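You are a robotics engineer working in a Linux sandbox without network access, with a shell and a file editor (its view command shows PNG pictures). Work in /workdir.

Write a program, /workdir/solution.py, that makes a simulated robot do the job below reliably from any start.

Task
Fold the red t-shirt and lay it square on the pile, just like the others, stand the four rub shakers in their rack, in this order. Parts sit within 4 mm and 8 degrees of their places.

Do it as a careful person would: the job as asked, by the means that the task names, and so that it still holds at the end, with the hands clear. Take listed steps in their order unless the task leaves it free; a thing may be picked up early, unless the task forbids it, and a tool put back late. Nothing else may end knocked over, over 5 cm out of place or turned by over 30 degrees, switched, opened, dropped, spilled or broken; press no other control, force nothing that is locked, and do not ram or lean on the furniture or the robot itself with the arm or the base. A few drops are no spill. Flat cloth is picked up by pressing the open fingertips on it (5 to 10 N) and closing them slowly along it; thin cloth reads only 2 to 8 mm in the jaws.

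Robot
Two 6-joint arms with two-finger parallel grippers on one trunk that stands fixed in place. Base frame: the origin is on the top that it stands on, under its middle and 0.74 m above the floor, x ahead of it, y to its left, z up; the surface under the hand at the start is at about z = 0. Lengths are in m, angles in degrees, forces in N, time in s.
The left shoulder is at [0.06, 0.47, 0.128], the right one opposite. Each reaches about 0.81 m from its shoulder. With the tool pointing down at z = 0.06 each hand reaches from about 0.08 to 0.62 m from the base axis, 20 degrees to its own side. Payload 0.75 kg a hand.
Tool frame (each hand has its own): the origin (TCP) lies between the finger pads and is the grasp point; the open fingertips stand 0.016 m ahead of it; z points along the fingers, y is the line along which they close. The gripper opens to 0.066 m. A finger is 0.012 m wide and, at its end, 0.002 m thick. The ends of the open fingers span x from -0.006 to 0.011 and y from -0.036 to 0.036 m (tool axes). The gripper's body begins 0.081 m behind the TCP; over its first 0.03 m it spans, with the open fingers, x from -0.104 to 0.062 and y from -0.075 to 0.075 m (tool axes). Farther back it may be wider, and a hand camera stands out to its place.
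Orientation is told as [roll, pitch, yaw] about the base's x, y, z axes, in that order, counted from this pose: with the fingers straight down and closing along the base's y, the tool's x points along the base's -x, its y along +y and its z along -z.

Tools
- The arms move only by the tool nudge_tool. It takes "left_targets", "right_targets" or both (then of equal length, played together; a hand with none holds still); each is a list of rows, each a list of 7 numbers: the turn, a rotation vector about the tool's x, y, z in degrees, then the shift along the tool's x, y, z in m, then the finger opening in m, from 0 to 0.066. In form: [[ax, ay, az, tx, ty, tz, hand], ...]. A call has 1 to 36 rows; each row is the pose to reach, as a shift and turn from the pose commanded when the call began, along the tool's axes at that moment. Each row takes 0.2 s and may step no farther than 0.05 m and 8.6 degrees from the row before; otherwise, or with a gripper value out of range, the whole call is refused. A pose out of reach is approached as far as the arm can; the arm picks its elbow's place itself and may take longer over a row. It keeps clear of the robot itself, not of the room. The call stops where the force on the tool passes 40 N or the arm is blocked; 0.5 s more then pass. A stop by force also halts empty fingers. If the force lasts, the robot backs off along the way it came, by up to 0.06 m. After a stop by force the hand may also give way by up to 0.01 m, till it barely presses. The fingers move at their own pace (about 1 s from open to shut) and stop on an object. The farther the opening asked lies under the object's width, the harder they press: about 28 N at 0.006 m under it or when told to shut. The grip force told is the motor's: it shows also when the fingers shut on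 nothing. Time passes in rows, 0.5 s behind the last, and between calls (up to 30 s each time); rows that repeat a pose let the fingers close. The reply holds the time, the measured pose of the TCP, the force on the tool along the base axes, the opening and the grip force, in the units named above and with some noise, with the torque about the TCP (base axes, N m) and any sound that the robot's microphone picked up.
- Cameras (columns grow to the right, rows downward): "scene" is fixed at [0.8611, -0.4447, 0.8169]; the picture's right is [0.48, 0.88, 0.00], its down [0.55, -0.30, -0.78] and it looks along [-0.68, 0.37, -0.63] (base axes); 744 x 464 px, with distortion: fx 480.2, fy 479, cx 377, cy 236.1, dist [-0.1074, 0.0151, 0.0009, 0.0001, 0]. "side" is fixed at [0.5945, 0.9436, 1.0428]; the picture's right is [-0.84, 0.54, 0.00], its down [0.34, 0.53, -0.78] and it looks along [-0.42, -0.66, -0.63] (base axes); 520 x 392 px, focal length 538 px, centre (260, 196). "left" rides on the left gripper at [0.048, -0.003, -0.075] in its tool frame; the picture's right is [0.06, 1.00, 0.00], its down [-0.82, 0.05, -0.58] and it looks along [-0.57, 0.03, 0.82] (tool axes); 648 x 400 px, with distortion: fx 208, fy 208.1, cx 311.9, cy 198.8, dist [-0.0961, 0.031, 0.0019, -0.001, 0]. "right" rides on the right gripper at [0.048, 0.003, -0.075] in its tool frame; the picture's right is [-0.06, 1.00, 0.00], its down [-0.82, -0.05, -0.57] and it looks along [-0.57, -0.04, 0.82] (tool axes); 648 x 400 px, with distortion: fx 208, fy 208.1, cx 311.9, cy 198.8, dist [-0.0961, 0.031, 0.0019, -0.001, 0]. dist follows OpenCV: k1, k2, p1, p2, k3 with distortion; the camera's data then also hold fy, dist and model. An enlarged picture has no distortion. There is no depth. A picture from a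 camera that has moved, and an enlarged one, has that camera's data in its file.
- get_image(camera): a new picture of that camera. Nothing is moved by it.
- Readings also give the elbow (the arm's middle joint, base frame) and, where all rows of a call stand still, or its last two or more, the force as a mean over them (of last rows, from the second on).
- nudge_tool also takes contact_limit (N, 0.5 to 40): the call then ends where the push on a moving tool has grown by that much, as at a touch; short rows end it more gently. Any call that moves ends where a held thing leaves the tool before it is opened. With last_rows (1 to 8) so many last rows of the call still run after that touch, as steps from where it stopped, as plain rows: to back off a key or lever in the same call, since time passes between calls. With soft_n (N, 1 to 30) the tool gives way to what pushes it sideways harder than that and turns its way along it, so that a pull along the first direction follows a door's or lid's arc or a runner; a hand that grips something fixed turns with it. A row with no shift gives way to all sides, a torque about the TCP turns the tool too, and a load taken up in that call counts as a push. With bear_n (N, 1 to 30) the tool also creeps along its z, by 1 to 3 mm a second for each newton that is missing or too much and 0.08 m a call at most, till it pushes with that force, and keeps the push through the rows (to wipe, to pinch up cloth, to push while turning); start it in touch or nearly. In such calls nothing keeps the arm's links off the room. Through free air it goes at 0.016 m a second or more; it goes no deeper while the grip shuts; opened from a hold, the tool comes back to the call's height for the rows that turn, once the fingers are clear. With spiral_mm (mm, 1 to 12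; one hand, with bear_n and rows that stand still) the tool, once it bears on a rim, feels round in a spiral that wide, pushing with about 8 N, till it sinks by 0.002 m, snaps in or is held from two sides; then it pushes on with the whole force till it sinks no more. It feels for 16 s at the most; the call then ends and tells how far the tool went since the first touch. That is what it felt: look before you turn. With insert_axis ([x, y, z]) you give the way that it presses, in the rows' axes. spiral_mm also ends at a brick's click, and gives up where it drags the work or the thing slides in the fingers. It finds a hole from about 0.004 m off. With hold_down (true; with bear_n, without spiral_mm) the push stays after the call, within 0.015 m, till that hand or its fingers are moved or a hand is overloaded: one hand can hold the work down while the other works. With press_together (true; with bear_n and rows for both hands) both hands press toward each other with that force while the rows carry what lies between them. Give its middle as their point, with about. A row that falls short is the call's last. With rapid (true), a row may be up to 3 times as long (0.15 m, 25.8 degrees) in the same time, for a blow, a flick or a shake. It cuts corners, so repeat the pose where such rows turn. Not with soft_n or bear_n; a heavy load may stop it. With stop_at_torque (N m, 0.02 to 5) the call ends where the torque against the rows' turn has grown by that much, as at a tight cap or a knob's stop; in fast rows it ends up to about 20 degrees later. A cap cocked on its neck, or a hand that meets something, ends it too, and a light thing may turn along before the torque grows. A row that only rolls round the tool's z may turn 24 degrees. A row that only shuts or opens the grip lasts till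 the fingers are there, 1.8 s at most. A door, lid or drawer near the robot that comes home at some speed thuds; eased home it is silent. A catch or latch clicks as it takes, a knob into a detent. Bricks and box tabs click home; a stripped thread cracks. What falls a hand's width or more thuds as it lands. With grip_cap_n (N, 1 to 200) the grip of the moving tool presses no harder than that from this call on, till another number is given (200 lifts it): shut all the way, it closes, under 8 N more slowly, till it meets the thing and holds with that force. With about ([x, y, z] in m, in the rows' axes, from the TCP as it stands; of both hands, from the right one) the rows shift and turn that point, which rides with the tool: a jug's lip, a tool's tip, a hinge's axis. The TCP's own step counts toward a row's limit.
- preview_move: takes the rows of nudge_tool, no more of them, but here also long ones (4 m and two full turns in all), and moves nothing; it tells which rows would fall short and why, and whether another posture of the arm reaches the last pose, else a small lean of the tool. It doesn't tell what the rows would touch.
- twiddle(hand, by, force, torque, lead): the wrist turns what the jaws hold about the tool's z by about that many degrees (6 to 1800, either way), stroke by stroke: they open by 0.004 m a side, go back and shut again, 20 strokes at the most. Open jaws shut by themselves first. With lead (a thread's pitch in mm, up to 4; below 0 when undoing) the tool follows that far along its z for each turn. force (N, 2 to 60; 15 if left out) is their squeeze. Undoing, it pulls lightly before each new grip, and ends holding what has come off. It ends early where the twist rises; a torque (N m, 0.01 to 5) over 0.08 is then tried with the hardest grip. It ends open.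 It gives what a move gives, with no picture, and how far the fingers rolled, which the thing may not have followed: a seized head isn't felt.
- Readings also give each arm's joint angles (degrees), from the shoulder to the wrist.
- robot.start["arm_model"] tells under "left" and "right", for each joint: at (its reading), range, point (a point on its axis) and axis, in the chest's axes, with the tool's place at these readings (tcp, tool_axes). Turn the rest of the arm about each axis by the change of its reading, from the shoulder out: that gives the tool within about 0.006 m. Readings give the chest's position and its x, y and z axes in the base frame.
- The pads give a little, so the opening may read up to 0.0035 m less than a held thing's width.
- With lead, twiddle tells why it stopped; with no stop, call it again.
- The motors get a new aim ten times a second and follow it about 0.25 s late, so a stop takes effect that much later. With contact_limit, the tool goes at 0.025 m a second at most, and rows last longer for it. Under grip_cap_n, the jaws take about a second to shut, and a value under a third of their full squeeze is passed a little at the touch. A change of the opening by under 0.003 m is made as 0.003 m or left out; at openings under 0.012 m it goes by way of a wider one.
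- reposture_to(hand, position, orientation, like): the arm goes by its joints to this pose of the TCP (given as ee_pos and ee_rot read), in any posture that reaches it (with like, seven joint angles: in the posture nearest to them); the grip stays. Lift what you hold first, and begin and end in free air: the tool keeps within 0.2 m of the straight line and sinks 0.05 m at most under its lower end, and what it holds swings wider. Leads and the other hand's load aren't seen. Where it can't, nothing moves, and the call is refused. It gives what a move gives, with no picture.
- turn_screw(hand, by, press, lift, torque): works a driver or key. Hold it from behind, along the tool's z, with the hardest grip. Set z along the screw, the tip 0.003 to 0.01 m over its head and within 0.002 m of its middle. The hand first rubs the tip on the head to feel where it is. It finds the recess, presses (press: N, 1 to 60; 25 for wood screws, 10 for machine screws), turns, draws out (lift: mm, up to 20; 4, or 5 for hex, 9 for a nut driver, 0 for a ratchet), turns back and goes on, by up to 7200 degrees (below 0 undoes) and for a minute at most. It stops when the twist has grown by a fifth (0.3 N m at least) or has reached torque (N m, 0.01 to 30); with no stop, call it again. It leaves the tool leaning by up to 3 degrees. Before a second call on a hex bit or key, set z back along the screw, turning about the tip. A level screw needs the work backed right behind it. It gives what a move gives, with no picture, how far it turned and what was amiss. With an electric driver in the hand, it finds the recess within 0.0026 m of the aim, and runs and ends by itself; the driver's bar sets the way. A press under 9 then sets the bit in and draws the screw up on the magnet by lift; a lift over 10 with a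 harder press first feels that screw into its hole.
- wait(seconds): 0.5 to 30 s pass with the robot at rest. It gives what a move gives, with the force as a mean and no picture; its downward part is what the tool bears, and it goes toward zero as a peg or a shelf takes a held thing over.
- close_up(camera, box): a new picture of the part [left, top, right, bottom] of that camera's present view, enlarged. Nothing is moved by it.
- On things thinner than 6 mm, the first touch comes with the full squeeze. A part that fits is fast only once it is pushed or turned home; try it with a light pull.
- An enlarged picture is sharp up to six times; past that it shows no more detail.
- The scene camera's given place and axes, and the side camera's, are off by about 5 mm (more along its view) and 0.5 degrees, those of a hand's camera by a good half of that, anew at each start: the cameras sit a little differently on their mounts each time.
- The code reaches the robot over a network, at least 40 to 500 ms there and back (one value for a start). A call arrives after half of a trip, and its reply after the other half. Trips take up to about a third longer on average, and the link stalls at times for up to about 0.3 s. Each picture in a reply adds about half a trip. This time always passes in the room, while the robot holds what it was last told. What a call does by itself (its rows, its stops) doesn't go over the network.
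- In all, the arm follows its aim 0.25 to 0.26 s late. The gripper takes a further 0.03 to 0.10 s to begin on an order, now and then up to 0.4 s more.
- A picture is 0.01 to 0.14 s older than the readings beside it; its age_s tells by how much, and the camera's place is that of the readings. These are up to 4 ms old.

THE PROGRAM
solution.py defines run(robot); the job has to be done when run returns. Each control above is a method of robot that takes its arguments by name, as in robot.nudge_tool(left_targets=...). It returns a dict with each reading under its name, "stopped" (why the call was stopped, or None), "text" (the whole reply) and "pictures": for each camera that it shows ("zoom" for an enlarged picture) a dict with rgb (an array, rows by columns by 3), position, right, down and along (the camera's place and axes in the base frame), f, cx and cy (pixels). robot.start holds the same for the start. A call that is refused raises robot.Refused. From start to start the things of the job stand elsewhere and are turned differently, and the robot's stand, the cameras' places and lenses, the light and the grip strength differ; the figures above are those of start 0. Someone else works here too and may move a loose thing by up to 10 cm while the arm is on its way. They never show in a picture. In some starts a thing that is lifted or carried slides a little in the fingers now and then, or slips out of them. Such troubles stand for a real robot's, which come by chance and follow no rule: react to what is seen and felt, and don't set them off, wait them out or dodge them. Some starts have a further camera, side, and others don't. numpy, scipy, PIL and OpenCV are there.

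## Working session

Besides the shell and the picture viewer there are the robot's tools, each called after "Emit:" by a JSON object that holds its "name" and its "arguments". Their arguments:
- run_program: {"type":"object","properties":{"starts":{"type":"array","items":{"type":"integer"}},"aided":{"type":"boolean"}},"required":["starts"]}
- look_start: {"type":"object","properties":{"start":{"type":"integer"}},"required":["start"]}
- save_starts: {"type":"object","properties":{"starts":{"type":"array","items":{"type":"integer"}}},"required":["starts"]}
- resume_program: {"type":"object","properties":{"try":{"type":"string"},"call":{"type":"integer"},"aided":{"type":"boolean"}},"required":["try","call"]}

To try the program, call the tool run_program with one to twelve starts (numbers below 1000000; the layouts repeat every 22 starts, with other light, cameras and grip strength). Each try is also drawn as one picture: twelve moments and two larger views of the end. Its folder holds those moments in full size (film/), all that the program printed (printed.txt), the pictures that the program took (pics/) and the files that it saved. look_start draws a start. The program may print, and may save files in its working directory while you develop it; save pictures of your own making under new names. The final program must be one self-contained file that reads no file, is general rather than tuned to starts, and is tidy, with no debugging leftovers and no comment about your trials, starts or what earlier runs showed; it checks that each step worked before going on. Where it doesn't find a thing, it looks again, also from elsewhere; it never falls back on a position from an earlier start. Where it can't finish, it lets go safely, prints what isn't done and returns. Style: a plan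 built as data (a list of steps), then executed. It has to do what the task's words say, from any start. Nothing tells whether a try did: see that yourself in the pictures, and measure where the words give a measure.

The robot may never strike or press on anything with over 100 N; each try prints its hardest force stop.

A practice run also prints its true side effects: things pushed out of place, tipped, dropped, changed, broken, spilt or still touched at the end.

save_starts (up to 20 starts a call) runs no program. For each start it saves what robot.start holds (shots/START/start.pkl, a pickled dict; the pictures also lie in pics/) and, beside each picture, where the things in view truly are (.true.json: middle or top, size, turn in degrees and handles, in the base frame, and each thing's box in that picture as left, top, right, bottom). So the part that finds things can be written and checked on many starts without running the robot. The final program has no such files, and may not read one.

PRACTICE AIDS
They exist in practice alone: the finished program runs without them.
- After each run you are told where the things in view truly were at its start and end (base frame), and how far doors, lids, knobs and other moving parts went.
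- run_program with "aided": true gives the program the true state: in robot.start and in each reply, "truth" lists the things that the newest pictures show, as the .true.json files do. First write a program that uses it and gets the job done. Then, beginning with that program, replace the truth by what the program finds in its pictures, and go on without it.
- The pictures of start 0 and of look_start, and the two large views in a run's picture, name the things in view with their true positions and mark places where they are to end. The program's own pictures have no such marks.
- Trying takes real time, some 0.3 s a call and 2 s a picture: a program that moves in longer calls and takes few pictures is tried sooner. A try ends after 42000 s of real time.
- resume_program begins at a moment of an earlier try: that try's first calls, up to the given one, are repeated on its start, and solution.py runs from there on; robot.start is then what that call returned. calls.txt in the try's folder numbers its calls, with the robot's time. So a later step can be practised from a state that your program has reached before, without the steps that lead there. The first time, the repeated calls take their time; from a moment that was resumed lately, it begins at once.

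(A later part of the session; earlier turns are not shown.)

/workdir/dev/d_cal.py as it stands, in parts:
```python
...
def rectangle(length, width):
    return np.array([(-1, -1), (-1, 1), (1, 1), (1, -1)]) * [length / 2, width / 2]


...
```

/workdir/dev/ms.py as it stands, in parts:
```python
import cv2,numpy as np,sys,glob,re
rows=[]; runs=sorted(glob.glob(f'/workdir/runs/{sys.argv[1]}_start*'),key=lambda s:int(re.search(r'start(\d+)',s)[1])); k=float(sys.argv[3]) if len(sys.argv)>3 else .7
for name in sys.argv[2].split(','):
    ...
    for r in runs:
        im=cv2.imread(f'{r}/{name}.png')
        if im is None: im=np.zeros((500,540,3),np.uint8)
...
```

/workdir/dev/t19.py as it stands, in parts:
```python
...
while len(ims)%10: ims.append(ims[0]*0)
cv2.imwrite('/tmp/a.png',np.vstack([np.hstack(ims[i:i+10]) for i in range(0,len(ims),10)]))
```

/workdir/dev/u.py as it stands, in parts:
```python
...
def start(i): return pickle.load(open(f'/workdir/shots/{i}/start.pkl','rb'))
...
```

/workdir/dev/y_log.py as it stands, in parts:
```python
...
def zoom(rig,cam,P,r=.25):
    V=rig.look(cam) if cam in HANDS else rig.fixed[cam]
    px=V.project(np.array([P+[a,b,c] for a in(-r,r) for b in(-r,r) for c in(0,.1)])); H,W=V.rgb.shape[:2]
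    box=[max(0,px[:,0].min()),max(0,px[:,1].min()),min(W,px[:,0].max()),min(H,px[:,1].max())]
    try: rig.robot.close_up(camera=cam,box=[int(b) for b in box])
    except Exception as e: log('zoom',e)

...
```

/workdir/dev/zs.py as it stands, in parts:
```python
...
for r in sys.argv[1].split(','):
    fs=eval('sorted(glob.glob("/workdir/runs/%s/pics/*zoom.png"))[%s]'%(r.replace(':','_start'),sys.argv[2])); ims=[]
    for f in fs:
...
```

Emit:
{"name": "run_program", "arguments": {"starts": [1,3,5,8,9,10,11,12,13,15,18,20], "aided": true}}

```text
start 1: the program ran to its end; ended at 710 s after 402 calls; force stops 0; side effects: none; picture: runs/016_start1/film.png
truly, at the start (base frame, m): red t-shirt middle [0.324, 0.044, 0.002], its own corners (two of the hem, then the upper outer ends) [[0.523, 0.202, 0.002], [0.535, -0.099, 0.003], [0.232, -0.19, 0.003], [0.214, 0.27, 0.003]], the middle of its top edge [0.144, 0.037, 0.002], 100% lying open; rub shaker middle [0.223, -0.269, 0.046], turned -161.0 degrees; rub shaker middle [0.029, -0.268, 0.046], turned 38.0 degrees; rub shaker middle [0.206, 0.423, 0.046], turned 98.0 degrees; rub shaker middle [0.054, 0.293, 0.046], turned -101.0 degrees; folded red t-shirt middle [0.391, 0.423, 0.051], turned 106.0 degrees; folded red t-shirt middle [0.398, 0.421, 0.03], turned 108.0 degrees; display rack middle [0.36, -0.295, 0.014], turned 90.0 degrees; folded red t-shirt middle [0.39, 0.424, 0.01], turned 105.0 degrees
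truly, at the end (base frame, m): red t-shirt middle [0.399, 0.418, 0.073], its own corners (two of the hem, then the upper outer ends) [[0.343, 0.359, 0.071], [0.301, 0.398, 0.078], [0.356, 0.466, 0.069], [0.364, 0.452, 0.082]], the middle of its top edge [0.313, 0.386, 0.078], 27% lying open; rub shaker middle [0.318, -0.336, 0.058], turned 175.0 degrees; rub shaker middle [0.398, -0.337, 0.058], turned -38.0 degrees; rub shaker middle [0.319, -0.255, 0.058], turned 50.0 degrees; rub shaker middle [0.399, -0.257, 0.058], turned -113.0 degrees; folded red t-shirt middle [0.396, 0.404, 0.051], turned 115.0 degrees; folded red t-shirt middle [0.403, 0.406, 0.03], turned 116.0 degrees; folded red t-shirt middle [0.395, 0.407, 0.01], turned 114.0 degrees; display rack middle [0.359, -0.296, 0.014], turned 90.0 degrees

start 3: the program ran to its end; ended at 392 s after 272 calls; force stops 0; side effects: crew pile was pushed out of place; picture: runs/016_start3/film.png
truly, at the start (base frame, m): red t-shirt middle [0.296, -0.059, 0.002], its own corners (two of the hem, then the upper outer ends) [[0.496, 0.098, 0.002], [0.506, -0.203, 0.002], [0.203, -0.293, 0.003], [0.187, 0.167, 0.003]], the middle of its top edge [0.116, -0.066, 0.002], 100% lying open; rub shaker middle [0.199, -0.448, 0.046], turned -53.0 degrees; rub shaker middle [0.131, -0.28, 0.046], turned -46.0 degrees; rub shaker middle [0.215, 0.248, 0.046], turned 139.0 degrees; rub shaker middle [0.15, 0.346, 0.046], turned -175.0 degrees; display rack middle [0.36, -0.395, 0.014], turned 90.0 degrees; folded red t-shirt middle [0.394, 0.285, 0.051], turned 104.0 degrees; folded red t-shirt middle [0.4, 0.283, 0.03], turned 105.0 degrees; folded red t-shirt middle [0.393, 0.287, 0.01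], turned 103.0 degrees
truly, at the end (base frame, m): red t-shirt middle [0.433, 0.054, 0.073], its own corners (two of the hem, then the upper outer ends) [[0.355, 0.024, 0.071], [0.341, 0.1, 0.071], [0.392, 0.113, 0.069], [0.402, 0.036, 0.075]], the middle of its top edge [0.338, 0.035, 0.071], 30% lying open; rub shaker middle [0.199, -0.448, 0.046], turned -53.0 degrees; rub shaker middle [0.25, -0.552, 0.046], turned -140.0 degrees; rub shaker middle [0.247, 0.427, 0.046], turned 173.0 degrees; rub shaker middle [0.15, 0.346, 0.046], turned -175.0 degrees; display rack middle [0.36, -0.395, 0.014], turned 90.0 degrees
a shaker has slid in the fingers; taking it anew
slide the pile back to its place: the pile is not where it was
slide the pile back to its place: the pile is not where it was
slide the pile back to its place: the pile is not where it was
slide the pile back to its place: the pile is not where it was
slide the pile back to its place: the pile is not where it was
slide the pile back to its place: the pile is not where it was
Not done: slide the pile back to its place
Not done: stand the shakers in the rack

start 5: the program ran to its end; ended at 975 s after 605 calls; force stops 0; side effects: none; picture: runs/016_start5/film.png
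truly, at the start (base frame, m): red t-shirt middle [0.315, 0.046, 0.002], its own corners (two of the hem, then the upper outer ends) [[0.517, 0.201, 0.002], [0.523, -0.1, 0.002], [0.219, -0.187, 0.003], [0.209, 0.274, 0.003]], the middle of its top edge [0.135, 0.042, 0.002], 100% lying open; rub shaker middle [0.155, -0.193, 0.046], turned 143.0 degrees; rub shaker middle [0.222, -0.395, 0.046], turned -79.0 degrees; rub shaker middle [0.045, 0.29, 0.046], turned -48.0 degrees; rub shaker middle [0.154, 0.329, 0.046], turned 112.0 degrees; display rack middle [0.36, -0.295, 0.014], turned 90.0 degrees; folded red t-shirt middle [0.392, 0.378, 0.051], turned 100.0 degrees; folded red t-shirt middle [0.398, 0.376, 0.03], turned 101.0 degrees; folded red t-shirt middle [0.391, 0.38, 0.01], turned 98.0 degrees
truly, at the end (base frame, m): red t-shirt middle [0.418, 0.385, 0.073], its own corners (two of the hem, then the upper outer ends) [[0.36, 0.318, 0.07], [0.335, 0.383, 0.073], [0.374, 0.42, 0.073], [0.372, 0.409, 0.083]], the middle of its top edge [0.319, 0.364, 0.063], 29% lying open; rub shaker middle [0.317, -0.338, 0.058], turned 33.0 degrees; rub shaker middle [0.397, -0.338, 0.058], turned -83.0 degrees; rub shaker middle [0.397, -0.256, 0.058], turned -53.0 degrees; rub shaker middle [0.317, -0.257, 0.058], turned 69.0 degrees; folded red t-shirt middle [0.403, 0.373, 0.051], turned 112.0 degrees; folded red t-shirt middle [0.41, 0.372, 0.03], turned 113.0 degrees; folded red t-shirt middle [0.402, 0.373, 0.01], turned 110.0 degrees; display rack middle [0.358, -0.297, 0.014], turned 90.0 degrees
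stand the shakers out of the way: the hand has no hold of its shaker
stand the shakers in the rack: the rack is not where it was
stand the shakers in the rack: the rack is not where it was
stand the shakers in the rack: the rack is not where it was
stand the shakers in the rack: the rack is not where it was
stand the shakers in the rack: the rack is not where it was
stand the shakers in the rack: the rack is not where it was
Not done: stand the shakers in the rack

start 8: the program ran to its end; ended at 801 s after 497 calls; force stops 0; side effects: none; picture: runs/016_start8/film.png
truly, at the start (base frame, m): red t-shirt middle [0.305, -0.1, 0.002], its own corners (two of the hem, then the upper outer ends) [[0.505, 0.057, 0.002], [0.515, -0.244, 0.003], [0.212, -0.334, 0.003], [0.196, 0.126, 0.003]], the middle of its top edge [0.125, -0.107, 0.002], 100% lying open; rub shaker middle [0.234, -0.536, 0.046], turned -170.0 degrees; rub shaker middle [0.194, -0.377, 0.046], turned 82.0 degrees; rub shaker middle [0.047, 0.167, 0.046], turned -93.0 degrees; rub shaker middle [0.196, 0.349, 0.046], turned 159.0 degrees; folded red t-shirt middle [0.391, 0.302, 0.051], turned 97.0 degrees; display rack middle [0.36, -0.445, 0.014], turned 90.0 degrees; folded red t-shirt middle [0.397, 0.3, 0.03], turned 98.0 degrees; folded red t-shirt middle [0.39, 0.305, 0.01], turned 96.0 degrees
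truly, at the end (base frame, m): red t-shirt middle [0.401, 0.309, 0.072], its own corners (two of the hem, then the upper outer ends) [[0.337, 0.237, 0.073], [0.307, 0.3, 0.071], [0.375, 0.314, 0.066], [0.375, 0.324, 0.075]], the middle of its top edge [0.328, 0.249, 0.077], 30% lying open; rub shaker middle [0.401, -0.487, 0.058], turned -157.0 degrees; rub shaker middle [0.321, -0.48, 0.058], turned 38.0 degrees; rub shaker middle [0.407, -0.407, 0.058], turned -105.0 degrees; rub shaker middle [0.327, -0.402, 0.058], turned 97.0 degrees; display rack middle [0.364, -0.445, 0.014], turned 85.0 degrees; folded red t-shirt middle [0.384, 0.303, 0.051], turned 118.0 degrees; folded red t-shirt middle [0.391, 0.307, 0.03], turned 119.0 degrees; folded red t-shirt middle [0.383, 0.308, 0.01], turned 117.0 degrees
slide the pile back to its place: the pile is not where it was
a shaker has slid in the fingers; taking it anew
a shaker has slid in the fingers; taking it anew

start 9: the program ran to its end; ended at 254 s after 214 calls; force stops 0; side effects: none; picture: runs/016_start9/film.png
truly, at the start (base frame, m): red t-shirt middle [0.287, 0.048, 0.002], its own corners (two of the hem, then the upper outer ends) [[0.484, 0.209, 0.002], [0.5, -0.091, 0.002], [0.199, -0.188, 0.003], [0.174, 0.272, 0.003]], the middle of its top edge [0.107, 0.038, 0.002], 100% lying open; rub shaker middle [0.239, -0.361, 0.046], turned 12.0 degrees; rub shaker middle [0.135, -0.26, 0.046], turned 161.0 degrees; rub shaker middle [0.024, 0.311, 0.046], turned 152.0 degrees; rub shaker middle [0.326, 0.245, 0.046], turned -52.0 degrees; display rack middle [0.36, -0.295, 0.014], turned 90.0 degrees; folded red t-shirt middle [0.394, 0.425, 0.051], turned 91.0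 degrees; folded red t-shirt middle [0.399, 0.424, 0.03], turned 92.0 degrees; folded red t-shirt middle [0.393, 0.43, 0.01], turned 89.0 degrees
truly, at the end (base frame, m): red t-shirt middle [0.301, 0.051, 0.007], its own corners (two of the hem, then the upper outer ends) [[0.497, 0.102, 0.015], [0.497, 0.036, 0.021], [0.208, 0.096, 0.015], [0.228, -0.001, 0.013]], the middle of its top edge [0.121, 0.036, 0.002], 55% lying open; rub shaker middle [0.239, -0.361, 0.046], turned 12.0 degrees; rub shaker middle [0.148, -0.301, 0.046], turned 155.0 degrees; rub shaker middle [0.024, 0.311, 0.046], turned 152.0 degrees; rub shaker middle [0.257, 0.575, 0.046], turned 0.0 degrees; folded red t-shirt middle [0.394, 0.425, 0.051], turned 91.0 degrees; folded red t-shirt middle [0.399, 0.424, 0.03], turned 92.0 degrees; folded red t-shirt middle [0.393, 0.43, 0.01], turned 89.0 degrees; display rack middle [0.36, -0.295, 0.014], turned 90.0 degrees
a shaker has slid in the fingers; taking it anew
fold the shirt in half: the place [0.12 0.11 0.01] is out of reach
fold the shirt in half: the place [0.12 0.11 0.01] is out of reach
fold the shirt in half: the place [0.12 0.11 0.01] is out of reach
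fold the shirt in half: the place [0.12 0.11 0.01] is out of reach
fold the shirt in half: the place [0.12 0.11 0.01] is out of reach
Not done: fold the shirt in half
Not done: turn the shirt round
Not done: slide the pile to the shirt
Not done: lay the shirt on the pile
Not done: slide the pile back to its place
Not done: stand the shakers in the rack

start 10: the program ran to its end; ended at 730 s after 404 calls; force stops 0; side effects: none; picture: runs/016_start10/film.png
truly, at the start (base frame, m): red t-shirt middle [0.305, -0.05, 0.002], its own corners (two of the hem, then the upper outer ends) [[0.505, 0.107, 0.002], [0.515, -0.194, 0.003], [0.212, -0.284, 0.003], [0.196, 0.176, 0.003]], the middle of its top edge [0.125, -0.057, 0.002], 100% lying open; rub shaker middle [0.17, -0.343, 0.046], turned 8.0 degrees; rub shaker middle [0.23, -0.533, 0.046], turned -8.0 degrees; rub shaker middle [0.06, 0.234, 0.046], turned 178.0 degrees; rub shaker middle [0.137, 0.217, 0.046], turned -145.0 degrees; display rack middle [0.36, -0.395, 0.014], turned 90.0 degrees; folded red t-shirt middle [0.377, 0.261, 0.051], turned 89.0 degrees; folded red t-shirt middle [0.382, 0.261, 0.03], turned 90.0 degrees; folded red t-shirt middle [0.376, 0.267, 0.01], turned 88.0 degrees
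truly, at the end (base frame, m): red t-shirt middle [0.375, 0.272, 0.073], its own corners (two of the hem, then the upper outer ends) [[0.302, 0.225, 0.071], [0.3, 0.283, 0.072], [0.328, 0.324, 0.07], [0.359, 0.22, 0.07]], the middle of its top edge [0.276, 0.275, 0.066], 29% lying open; rub shaker middle [0.315, -0.435, 0.058], turned -42.0 degrees; rub shaker middle [0.395, -0.435, 0.058], turned 17.0 degrees; rub shaker middle [0.316, -0.355, 0.058], turned 158.0 degrees; rub shaker middle [0.396, -0.356, 0.058], turned 167.0 degrees; display rack middle [0.357, -0.395, 0.014], turned 89.0 degrees; folded red t-shirt middle [0.366, 0.268, 0.051], turned 93.0 degrees; folded red t-shirt middle [0.372, 0.266, 0.03], turned 94.0 degrees; folded red t-shirt middle [0.365, 0.272, 0.01], turned 92.0 degrees
a shaker has slid in the fingers; taking it anew
a shaker has slid in the fingers; taking it anew

start 11: the program ran to its end; ended at 539 s after 351 calls; force stops 0; side effects: none; picture: runs/016_start11/film.png
truly, at the start (base frame, m): red t-shirt middle [0.322, 0.047, 0.002], its own corners (two of the hem, then the upper outer ends) [[0.516, 0.212, 0.002], [0.538, -0.088, 0.002], [0.238, -0.19, 0.003], [0.205, 0.269, 0.003]], the middle of its top edge [0.143, 0.033, 0.002], 100% lying open; rub shaker middle [0.223, -0.428, 0.046], turned 159.0 degrees; rub shaker middle [0.188, -0.272, 0.046], turned -45.0 degrees; rub shaker middle [0.103, 0.311, 0.046], turned 71.0 degrees; rub shaker middle [0.185, 0.342, 0.046], turned -56.0 degrees; display rack middle [0.36, -0.295, 0.014], turned 90.0 degrees; folded red t-shirt middle [0.385, 0.395, 0.051], turned 101.0 degrees; folded red t-shirt middle [0.391, 0.392, 0.03], turned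 103.0 degrees; folded red t-shirt middle [0.384, 0.396, 0.01], turned 100.0 degrees
truly, at the end (base frame, m): red t-shirt middle [0.389, 0.404, 0.073], its own corners (two of the hem, then the upper outer ends) [[0.324, 0.335, 0.072], [0.282, 0.404, 0.074], [0.336, 0.461, 0.069], [0.363, 0.428, 0.08]], the middle of its top edge [0.307, 0.373, 0.068], 29% lying open; rub shaker middle [0.399, -0.334, 0.058], turned 163.0 degrees; rub shaker middle [0.318, -0.335, 0.058], turned -74.0 degrees; rub shaker middle [0.397, -0.254, 0.058], turned 40.0 degrees; rub shaker middle [0.318, -0.255, 0.058], turned -98.0 degrees; folded red t-shirt middle [0.382, 0.391, 0.051], turned 113.0 degrees; folded red t-shirt middle [0.389, 0.391, 0.03], turned 114.0 degrees; folded red t-shirt middle [0.381, 0.392, 0.01], turned 111.0 degrees; display rack middle [0.359, -0.295, 0.014], turned 90.0 degrees

start 12: the program ran to its end; ended at 623 s after 382 calls; force stops 0; side effects: none; picture: runs/016_start12/film.png
truly, at the start (base frame, m): red t-shirt middle [0.25, -0.054, 0.002], its own corners (two of the hem, then the upper outer ends) [[0.456, 0.096, 0.002], [0.454, -0.205, 0.003], [0.147, -0.282, 0.003], [0.15, 0.176, 0.003]], the middle of its top edge [0.07, -0.054, 0.002], 100% lying open; rub shaker middle [0.202, -0.437, 0.046], turned 94.0 degrees; rub shaker middle [0.105, -0.219, 0.047], turned -83.0 degrees; rub shaker middle [0.186, 0.236, 0.046], turned 40.0 degrees; rub shaker middle [0.089, 0.309, 0.046], turned 3.0 degrees; display rack middle [0.36, -0.395, 0.014], turned 90.0 degrees; folded red t-shirt middle [0.38, 0.289, 0.051], turned 97.0 degrees; folded red t-shirt middle [0.385, 0.286, 0.03], turned 99.0 degrees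; folded red t-shirt middle [0.378, 0.291, 0.01], turned 96.0 degrees
truly, at the end (base frame, m): red t-shirt middle [0.409, 0.296, 0.073], its own corners (two of the hem, then the upper outer ends) [[0.343, 0.235, 0.07], [0.321, 0.318, 0.071], [0.377, 0.267, 0.066], [0.382, 0.336, 0.075]], the middle of its top edge [0.31, 0.285, 0.063], 29% lying open; rub shaker middle [0.303, -0.431, 0.058], turned 50.0 degrees; rub shaker middle [0.384, -0.438, 0.058], turned -157.0 degrees; rub shaker middle [0.312, -0.352, 0.058], turned -1.0 degrees; rub shaker middle [0.389, -0.359, 0.058], turned -37.0 degrees; display rack middle [0.348, -0.395, 0.014], turned 85.0 degrees; folded red t-shirt middle [0.395, 0.285, 0.051], turned 102.0 degrees; folded red t-shirt middle [0.401, 0.283, 0.03], turned 103.0 degrees; folded red t-shirt middle [0.394, 0.286, 0.01], turned 101.0 degrees

start 13: the program ran to its end; ended at 813 s after 462 calls; force stops 0; side effects: none; picture: runs/016_start13/film.png
truly, at the start (base frame, m): red t-shirt middle [0.305, 0.05, 0.002], its own corners (two of the hem, then the upper outer ends) [[0.505, 0.207, 0.002], [0.515, -0.094, 0.003], [0.212, -0.184, 0.003], [0.196, 0.276, 0.003]], the middle of its top edge [0.125, 0.043, 0.002], 100% lying open; rub shaker middle [0.159, -0.35, 0.046], turned 138.0 degrees; rub shaker middle [0.108, -0.192, 0.046], turned -15.0 degrees; rub shaker middle [0.322, 0.53, 0.046], turned -139.0 degrees; rub shaker middle [0.082, 0.305, 0.046], turned -93.0 degrees; display rack middle [0.36, -0.295, 0.014], turned 90.0 degrees; folded red t-shirt middle [0.401, 0.364, 0.051], turned 91.0 degrees; folded red t-shirt middle [0.407, 0.363, 0.03], turned 92.0 degrees; folded red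 t-shirt middle [0.4, 0.369, 0.01], turned 89.0 degrees
truly, at the end (base frame, m): red t-shirt middle [0.418, 0.379, 0.07], its own corners (two of the hem, then the upper outer ends) [[0.361, 0.337, 0.069], [0.357, 0.43, 0.078], [0.388, 0.452, 0.052], [0.393, 0.308, 0.073]], the middle of its top edge [0.334, 0.449, 0.049], 29% lying open; rub shaker middle [0.401, -0.335, 0.058], turned 109.0 degrees; rub shaker middle [0.318, -0.336, 0.058], turned -68.0 degrees; rub shaker middle [0.319, -0.257, 0.058], turned 140.0 degrees; rub shaker middle [0.4, -0.257, 0.058], turned -86.0 degrees; folded red t-shirt middle [0.412, 0.35, 0.051], turned 81.0 degrees; folded red t-shirt middle [0.419, 0.349, 0.03], turned 83.0 degrees; folded red t-shirt middle [0.414, 0.355, 0.01], turned 80.0 degrees; display rack middle [0.36, -0.295, 0.014], turned 90.0 degrees
stand the shakers out of the way: a shaker is not where it was
stand the shakers out of the way: a shaker is not where it was
stand the shakers out of the way: a shaker is not where it was

start 15: the program ran to its end; ended at 711 s after 406 calls; force stops 0; side effects: none; picture: runs/016_start15/film.png
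truly, at the start (base frame, m): red t-shirt middle [0.305, 0.05, 0.002], its own corners (two of the hem, then the upper outer ends) [[0.505, 0.207, 0.002], [0.515, -0.094, 0.003], [0.212, -0.184, 0.003], [0.196, 0.276, 0.003]], the middle of its top edge [0.125, 0.043, 0.002], 100% lying open; rub shaker middle [0.221, -0.342, 0.046], turned 5.0 degrees; rub shaker middle [0.133, -0.249, 0.046], turned -148.0 degrees; rub shaker middle [0.204, 0.322, 0.046], turned 81.0 degrees; rub shaker middle [0.232, 0.501, 0.046], turned 19.0 degrees; display rack middle [0.36, -0.295, 0.014], turned 90.0 degrees; folded red t-shirt middle [0.397, 0.41, 0.051], turned 86.0 degrees; folded red t-shirt middle [0.403, 0.41, 0.03], turned 87.0 degrees; folded red t-shirt middle [0.398, 0.416, 0.01], turned 85.0 degrees
truly, at the end (base frame, m): red t-shirt middle [0.405, 0.424, 0.073], its own corners (two of the hem, then the upper outer ends) [[0.321, 0.373, 0.071], [0.316, 0.457, 0.071], [0.364, 0.503, 0.07], [0.385, 0.464, 0.084]], the middle of its top edge [0.31, 0.408, 0.066], 28% lying open; rub shaker middle [0.396, -0.335, 0.058], turned -10.0 degrees; rub shaker middle [0.316, -0.335, 0.058], turned 168.0 degrees; rub shaker middle [0.315, -0.255, 0.058], turned 31.0 degrees; rub shaker middle [0.395, -0.255, 0.058], turned -96.0 degrees; folded red t-shirt middle [0.398, 0.414, 0.051], turned 97.0 degrees; folded red t-shirt middle [0.404, 0.411, 0.03], turned 98.0 degrees; folded red t-shirt middle [0.397, 0.415, 0.01], turned 96.0 degrees; display rack middle [0.357, -0.295, 0.014], turned 90.0 degrees

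start 18: the program ran to its end; ended at 643 s after 379 calls; force stops 0; side effects: none; picture: runs/016_start18/film.png
truly, at the start (base frame, m): red t-shirt middle [0.276, -0.057, 0.002], its own corners (two of the hem, then the upper outer ends) [[0.476, 0.1, 0.002], [0.486, -0.201, 0.003], [0.183, -0.291, 0.003], [0.168, 0.17, 0.003]], the middle of its top edge [0.096, -0.063, 0.002], 100% lying open; rub shaker middle [0.137, -0.35, 0.046], turned 130.0 degrees; rub shaker middle [0.25, -0.544, 0.046], turned -95.0 degrees; rub shaker middle [0.113, 0.246, 0.046], turned -54.0 degrees; rub shaker middle [-0.007, 0.289, 0.046], turned 51.0 degrees; folded red t-shirt middle [0.339, 0.263, 0.051], turned 86.0 degrees; folded red t-shirt middle [0.345, 0.263, 0.03], turned 87.0 degrees; folded red t-shirt middle [0.339, 0.269, 0.01], turned 84.0 degrees; display rack middle [0.31, -0.395, 0.014], turned 90.0 degrees
truly, at the end (base frame, m): red t-shirt middle [0.359, 0.279, 0.072], its own corners (two of the hem, then the upper outer ends) [[0.286, 0.219, 0.071], [0.273, 0.294, 0.071], [0.311, 0.342, 0.07], [0.319, 0.291, 0.081]], the middle of its top edge [0.263, 0.259, 0.066], 29% lying open; rub shaker middle [0.347, -0.436, 0.058], turned 81.0 degrees; rub shaker middle [0.267, -0.435, 0.058], turned -62.0 degrees; rub shaker middle [0.269, -0.356, 0.058], turned -84.0 degrees; rub shaker middle [0.347, -0.356, 0.058], turned 60.0 degrees; display rack middle [0.308, -0.396, 0.014], turned 90.0 degrees; folded red t-shirt middle [0.353, 0.265, 0.051], turned 104.0 degrees; folded red t-shirt middle [0.36, 0.263, 0.03], turned 105.0 degrees; folded red t-shirt middle [0.354, 0.264, 0.01], turned 104.0 degrees
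stand the shakers out of the way: the hand has no hold of its shaker
a shaker has slid in the fingers; taking it anew
a shaker has slid in the fingers; taking it anew

start 20: the program ran to its end; ended at 799 s after 545 calls; force stops 0; side effects: none; picture: runs/016_start20/film.png
truly, at the start (base frame, m): red t-shirt middle [0.255, -0.05, 0.002], its own corners (two of the hem, then the upper outer ends) [[0.455, 0.108, 0.002], [0.465, -0.194, 0.003], [0.162, -0.284, 0.003], [0.146, 0.176, 0.003]], the middle of its top edge [0.075, -0.056, 0.002], 100% lying open; rub shaker middle [0.038, -0.332, 0.046], turned 63.0 degrees; rub shaker middle [0.073, -0.253, 0.046], turned -136.0 degrees; rub shaker middle [0.033, 0.16, 0.046], turned -104.0 degrees; rub shaker middle [0.069, 0.27, 0.046], turned -106.0 degrees; display rack middle [0.31, -0.395, 0.014], turned 90.0 degrees; folded red t-shirt middle [0.312, 0.296, 0.051], turned 92.0 degrees; folded red t-shirt middle [0.318, 0.295, 0.03], turned 93.0 degrees; folded red t-shirt middle [0.311, 0.302, 0.01], turned 91.0 degrees
truly, at the end (base frame, m): red t-shirt middle [0.328, 0.312, 0.072], its own corners (two of the hem, then the upper outer ends) [[0.276, 0.246, 0.071], [0.246, 0.306, 0.071], [0.243, 0.357, 0.067], [0.284, 0.329, 0.076]], the middle of its top edge [0.236, 0.275, 0.063], 31% lying open; rub shaker middle [0.346, -0.434, 0.058], turned -31.0 degrees; rub shaker middle [0.266, -0.435, 0.058], turned 145.0 degrees; rub shaker middle [0.267, -0.353, 0.058], turned -139.0 degrees; rub shaker middle [0.347, -0.356, 0.058], turned -123.0 degrees; folded red t-shirt middle [0.325, 0.305, 0.051], turned 107.0 degrees; display rack middle [0.307, -0.395, 0.014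], turned 90.0 degrees; folded red t-shirt middle [0.332, 0.303, 0.03], turned 108.0 degrees; folded red t-shirt middle [0.325, 0.306, 0.01], turned 105.0 degrees
a shaker has slid in the fingers; taking it anew
stand the shakers in the rack: the hand has no hold of its shaker
a shaker has slid in the fingers; taking it anew
stand the shakers in the rack: the rack is not where it was
stand the shakers in the rack: the rack is not where it was
stand the shakers in the rack: the rack is not where it was
```

```bash
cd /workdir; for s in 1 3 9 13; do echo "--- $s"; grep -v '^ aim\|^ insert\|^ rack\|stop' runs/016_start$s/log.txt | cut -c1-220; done
```

```text
--- 1
1 {'COLLAR_ARC': 0.8, 'COLLAR_END': 0.01}
 cal [141, 37, 2.3] [0.997 0.997]
== find the shirt True 27
 survey [396, 420, 15.0] [356, -293, -0.0] [[220, -264, 46], [58, 306, 46], [34, -258, 46], [202, 420, 46]] []
== find the pile, the rack and the shakers True 52
== stand the shakers out of the way True 77
 side left False [96, 233] [141, 37, 2.5]
 pinch [('l', 0.004, [-1, -2, 14])] 100
 side left False [338, 142] [142, 49, 1.2]
 pinch [('l', 0.003, [-1, -3, 4])] 136
 side left True [265, 96] [145, 52, 0.1]
== fold the shirt's left side in True 146
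 side right False [87, 237] [146, 50, 0.5]
 pinch [('r', 0.004, [0, 0, 11])] 167
 side right False [326, 159] [149, 37, 2.7]
 pinch [('r', 0.0024, [0, 4, 7])] 201
 side right True [374, 104] [159, 27, 7.1]
== fold the shirt's right side in True 211
 pinch [('l', 0.0024, [3, -5, 5]), ('r', 0.0034, [-1, 0, 3])] 235
 halved [473, 56, 188.1] [-92, 95] [92, 90, -95, -107]
== fold the shirt in half True 247
T half corners [[86, 83], [-85, 88], [-81, -93], [82, -89]] hem [[-80, -37], [-80, 41]] neck [-89, 0] top 0.038 slabs [473, 56, 188.1] [[22, -372], [30, -376]]
 halved [472, 56, 188.1] [-91, 95] [92, 91, -95, -106]
 halved [189, 47, 3.3] [-93, 96] [93, 90, -98, -94]
== turn the shirt round True 281
T turned corners [[-76, -94], [90, -91], [94, 80], [-80, 90]] hem [[-75, -38], [-75, 42]] neck [-86, 0] top 0.036 slabs [189, 47, 3.3] [[230, 361], [223, 364]]
 pile [388, 423, 16.8]
 pile [415, 50, 5.6]
== slide the pile to the shirt True 309
T fetched corners [[-308, -67], [-142, -72], [-130, 99], [-303, 117]] hem [[-305, -11], [-300, 69]] neck [-314, 27] top 0.036 slabs [418, 48, 6.0] [[6, -2], [-1, 4]]
 halved [189, 47, 3.6] [-93, 95] [93, 90, -97, -93]
 pinch [('l', 0.006, [2, -1, -1]), ('r', 0.0076, [0, 2, -4])] 337
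== lay the shirt on the pile True 355
T laid corners [[-71, -90], [94, -88], [85, 79], [-92, 79]] hem [[-70, -29], [-88, 29]] neck [-84, -7] top 0.094 slabs [418, 48, 6.0] [[6, -2], [-1, 4]]
 pile [426, 40, 5.6]
 pile [393, 406, 22.1]
== slide the pile back to its place True 376
 home [388, 423, 16.8]
T back corners [[-78, -76], [86, -79], [87, 83], [-73, 99]] hem [[-67, -18], [-89, 35]] neck [-83, 19] top 0.097 slabs [396, 404, 25.0] [[7, -1], [0, 3]]
== stand the shakers in the rack True 706
--- 3
3 {'COLLAR_ARC': 1.0, 'COLLAR_END': 0.01}
 cal [110, -64, 1.8] [0.997 0.997]
== find the shirt True 22
 survey [396, 284, 9.0] [353, -393, -0.3] [[214, 246, 46], [136, -282, 46], [154, 342, 46], [190, -444, 46]] []
== find the pile, the rack and the shakers True 40
PRINT 78 a shaker has slid in the fingers; taking it anew
== stand the shakers out of the way True 106
 side left False [93, 236] [110, -62, 2.0]
 pinch [('l', 0.0035, [1, -1, 11])] 128
 side left False [338, 144] [111, -48, 0.3]
 pinch [('l', 0.002, [-1, -2, 5])] 152
 side left True [279, 95] [116, -42, -1.9]
== fold the shirt's left side in True 161
 side right False [90, 237] [117, -44, -1.5]
 pinch [('r', 0.0035, [0, 3, 16])] 174
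 side right False [327, 163] [119, -56, 0.9]
 pinch [('r', 0.0026, [-1, 2, 7])] 202
 side right True [366, 100] [126, -62, 3.6]
== fold the shirt's right side in True 212
 pinch [('l', 0.0023, [0, -2, 7]), ('r', 0.0029, [2, 1, 9])] 230
 halved [430, -48, 181.2] [-94, 95] [90, 90, -91, -117]
== fold the shirt in half True 241
T half corners [[78, 87], [-86, 90], [-85, -88], [77, -85]] hem [[-82, -40], [-84, 35]] neck [-97, 1] top 0.056 slabs [430, -48, 181.2] [[23, -331], [30, -336]]
 halved [431, -47, 181.0] [-94, 95] [90, 90, -90, -118]
 halved [178, 39, 8.8] [-96, 96] [92, 88, -91, -94]
 halved [179, 40, 3.0] [-95, 97] [94, 87, -91, -93]
== turn the shirt round True 286
T turned corners [[-73, -90], [91, -90], [96, 79], [-70, 91]] hem [[-69, -42], [-70, 35]] neck [-85, -4] top 0.048 slabs [179, 40, 3.0] [[234, 231], [227, 236]]
 pile [388, 286, 14.4]
 pile [416, 51, 6.1]
== slide the pile to the shirt True 309
T fetched corners [[-320, -64], [-156, -76], [-140, 93], [-304, 116]] hem [[-312, -17], [-308, 60]] neck [-326, 23] top 0.048 slabs [420, 49, 7.0] [[6, -3], [-1, 4]]
 halved [179, 41, 3.0] [-95, 96] [93, 87, -91, -94]
 pinch [('l', 0.0049, [1, -2, 1]), ('r', 0.007, [0, -1, -3])] 329
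== lay the shirt on the pile True 346
T laid corners [[-50, -110], [92, -84], [89, 87], [-79, 89]] hem [[-69, -17], [-73, 60]] neck [-84, -4] top 0.096 slabs [421, 49, 7.0] [[5, -3], [-1, 4]]
PRINT 347 slide the pile back to its place: the pile is not where it was
PRINT 356 slide the pile back to its place: the pile is not where it was
PRINT 364 slide the pile back to its place: the pile is not where it was
PRINT 372 slide the pile back to its place: the pile is not where it was
 pile [424, 64, -0.8]
PRINT 381 slide the pile back to its place: the pile is not where it was
PRINT 389 slide the pile back to its place: the pile is not where it was
== slide the pile back to its place False 389
 home [388, 286, 14.4]
T back corners [[-50, -110], [92, -84], [89, 87], [-79, 89]] hem [[-69, -17], [-73, 60]] neck [-84, -4] top 0.096 slabs [421, 49, 7.0] [[5, -3], [-1, 4]]
PRINT 392 Not done: slide the pile back to its place
PRINT 392 Not done: stand the shakers in the rack
--- 9
9 {'COLLAR_ARC': 1.0, 'COLLAR_END': 0.01}
 cal [101, 35, 3.7] [0.961 0.999]
== find the shirt True 20
 survey [388, 428, 3.0] [355, -293, 0.3] [[232, -354, 46], [136, -258, 46], [316, 240, 46], [16, 312, 46]] []
== find the pile, the rack and the shakers True 37
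PRINT 73 a shaker has slid in the fingers; taking it anew
== stand the shakers out of the way True 82
 side left False [90, 235] [101, 37, 4.0]
 pinch [('l', 0.0038, [-1, -3, 14])] 100
 side left False [339, 147] [101, 49, 2.4]
 pinch [('l', 0.0026, [0, -2, 5])] 128
 side left True [203, 92] [105, 52, 1.4]
== fold the shirt's left side in True 137
 side right False [87, 238] [105, 52, 1.5]
 pinch [('r', 0.0032, [-2, 1, 12])] 148
 side right False [334, 161] [107, 42, 3.0]
 pinch [('r', 0.002, [-1, 0, 5])] 177
 side right True [252, 97] [114, 36, 5.6]
== fold the shirt's right side in True 186
PRINT 188 fold the shirt in half: the place [0.12 0.11 0.01] is out of reach
 pile [384, 425, 1.8]
PRINT 200 fold the shirt in half: the place [0.12 0.11 0.01] is out of reach
 pile [384, 425, 1.8]
PRINT 213 fold the shirt in half: the place [0.12 0.11 0.01] is out of reach
 pile [384, 425, 1.8]
PRINT 225 fold the shirt in half: the place [0.12 0.11 0.01] is out of reach
 pile [384, 425, 1.8]
PRINT 238 fold the shirt in half: the place [0.12 0.11 0.01] is out of reach
 pile [384, 425, 1.8]
== fold the shirt in half False 250
T half corners [[10, -79], [386, -91], [390, 81], [13, 76]] hem [[389, 28], [382, -38]] neck [8, -1] top 0.026 slabs [113, 36, 5.6] [[322, 358], [317, 365]]
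PRINT 254 Not done: fold the shirt in half
PRINT 254 Not done: turn the shirt round
PRINT 254 Not done: slide the pile to the shirt
PRINT 254 Not done: lay the shirt on the pile
PRINT 254 Not done: slide the pile back to its place
PRINT 254 Not done: stand the shakers in the rack
--- 13
13 {'COLLAR_ARC': 1.0, 'COLLAR_END': 0.0}
 cal [122, 44, 2.4] [0.996 0.999]
== find the shirt True 28
 survey [404, 372, 3.0] [360, -292, 0.3] [[160, -348, 46], [304, 498, 23, 75], [112, -192, 46], [82, 318, 46]] []
== find the pile, the rack and the shakers True 53
PRINT 63 stand the shakers out of the way: a shaker is not where it was
 survey [404, 372, 3.0] [360, -292, 0.3] [[298, 498, 23, 60], [106, -192, 46], [160, -348, 46], [82, 318, 46]] []
PRINT 99 stand the shakers out of the way: a shaker is not where it was
 survey [404, 372, 3.0] [360, -292, 0.2] [[298, 498, 23, 60], [160, -348, 46], [106, -192, 46], [82, 318, 46]] []
PRINT 134 stand the shakers out of the way: a shaker is not where it was
 survey [404, 372, 3.0] [360, -292, 0.2] [[106, -192, 46], [316, 534, 46], [160, -348, 46], [82, 318, 46]] []
== stand the shakers out of the way True 160
 side left False [90, 236] [121, 45, 2.6]
 pinch [('l', 0.0024, [0, -1, 14])] 181
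 side left False [327, 142] [121, 61, 1.0]
 pinch [('l', 0.0026, [-1, -4, 3])] 212
 side left True [326, 89] [128, 68, -1.7]
== fold the shirt's left side in True 222
 side right False [93, 240] [129, 68, -1.6]
 pinch [('r', 0.0031, [-2, 0, 11])] 239
 side right False [338, 160] [131, 56, 0.3]
 pinch [('r', 0.0024, [-3, 1, 4])] 272
 side right True [302, 96] [136, 51, 2.3]
== fold the shirt's right side in True 283
  no cloth left 0.001
 pinch [('l', 0.0017, [6, -6, 6]), ('r', 0.0038, [0, 0, 5])] 323
 halved [447, 62, 187.4] [-106, 96] [94, 90, -94, -91]
== fold the shirt in half True 336
T half corners [[89, 89], [-95, 99], [-57, -99], [83, -80]] hem [[-58, -44], [-66, 21]] neck [-108, 37] top 0.043 slabs [447, 62, 187.4] [[0, -304], [7, -311]]
 halved [447, 61, 187.1] [-105, 96] [93, 90, -96, -90]
 halved [186, 40, -4.0] [-108, 96] [94, 91, -104, -92]
== turn the shirt round True 371
T turned corners [[92, -83], [95, 86], [-91, 94], [-45, -108]] hem [[-49, -53], [-58, 15]] neck [-100, 29] top 0.041 slabs [186, 40, -4.0] [[198, 337], [191, 343]]
 pile [398, 366, 1.3]
 pile [416, 48, 0.9]
== slide the pile to the shirt True 398
T fetched corners [[-148, -91], [-130, 76], [-314, 101], [-287, -104]] hem [[-286, -49], [-289, 19]] neck [-329, 37] top 0.041 slabs [418, 45, 1.0] [[5, 0], [-2, 7]]
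 halved [186, 41, -4.1] [-109, 96] [94, 91, -105, -92]
 pinch [('l', 0.0074, [1, -1, 3]), ('r', 0.0065, [0, 4, -1])] 428
== lay the shirt on the pile True 451
T laid corners [[96, -83], [94, 86], [-84, 98], [-92, -60]] hem [[-33, -51], [-67, 5]] neck [-96, 22] top 0.1 slabs [418, 45, 1.0] [[5, 0], [-2, 7]]
 pile [398, 58, -2.4]
 pile [409, 301, -4.4]
 pile [404, 359, -3.8]
== slide the pile back to its place True 486
 home [398, 366, 1.3]
T back corners [[65, -63], [94, 94], [-98, 98], [-54, -87]] hem [[-48, -21], [-67, 70]] neck [-93, 86] top 0.106 slabs [412, 350, -9.0] [[7, 0], [1, 5]]
== stand the shakers in the rack True 809
```

```bash
cd /workdir/dev; cat > mm.py <<'E'
"mm.py RUN m1,m3 scale [cols] [starts]: mosaics of all starts -> /tmp/a.png"
import cv2,numpy as np,sys,glob,re
runs=sorted(glob.glob(f'/workdir/runs/{sys.argv[1]}_start*'),key=lambda s:int(re.search(r'start(\d+)',s)[1])); k=float(sys.argv[3]); cols=int(sys.argv[4]) if len(sys.argv)>4 else 99
if len(sys.argv)>5: runs=[r for r in runs if r.split('start')[1] in sys.argv[5].split(',')]
rows=[]
for c0 in range(0,len(runs),cols):
  rs=runs[c0:c0+cols]
  for name in sys.argv[2].split(','):
    ims=[]
    for r in rs:
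        if name[0]=='z':
            fs=sorted(glob.glob(r+'/pics/*zoom.png')); im=cv2.imread(fs[int(name[1:])]) if len(fs)>int(name[1:]) else None
            if im is not None: h,w=im.shape[:2]; s=min(h,w); im=cv2.resize(im[(h-s)//2:(h+s)//2,(w-s)//2:(w+s)//2],(300,300),interpolation=cv2.INTER_AREA)
        else:
            im=cv2.imread(f'{r}/{name}.png')
            if im is not None and im.shape[1]>400: w=im.shape[1]//2; h=w//2; im=np.hstack([im[:,w+h-150:w+h],im[:,h:h+150]])
            if im is not None: im=im[:,:300].copy()
            if im is not None and name in('m4',):
                cv2.rectangle(im,(60,50),(240,250),(0,255,0),1)
        ims.append(im)
    H=max([i.shape[0] for i in ims if i is not None]+[30]); ims=[np.zeros((H,300,3),np.uint8) if i is None else i for i in ims]
    for r,im in zip(rs,ims): cv2.putText(im,r.split('start')[1],(3,20),0,.7,(0,255,255),2)
    ims+=[np.zeros((H,300,3),np.uint8)]*(min(cols,len(runs))-len(ims)); rows.append(np.hstack(ims))
cv2.imwrite('/tmp/a.png',cv2.resize(np.vstack(rows),None,fx=k,fy=k,interpolation=cv2.INTER_AREA))
E
python3 mm.py 016 m2,m3,m4,z0 0.85 6 1,3,5,8,10,11; cp /tmp/a.png /tmp/b.png; python3 mm.py 016 m2,m3,m4,z0 0.85 6 12,13,15,18,20
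```

```text
(no output)
```

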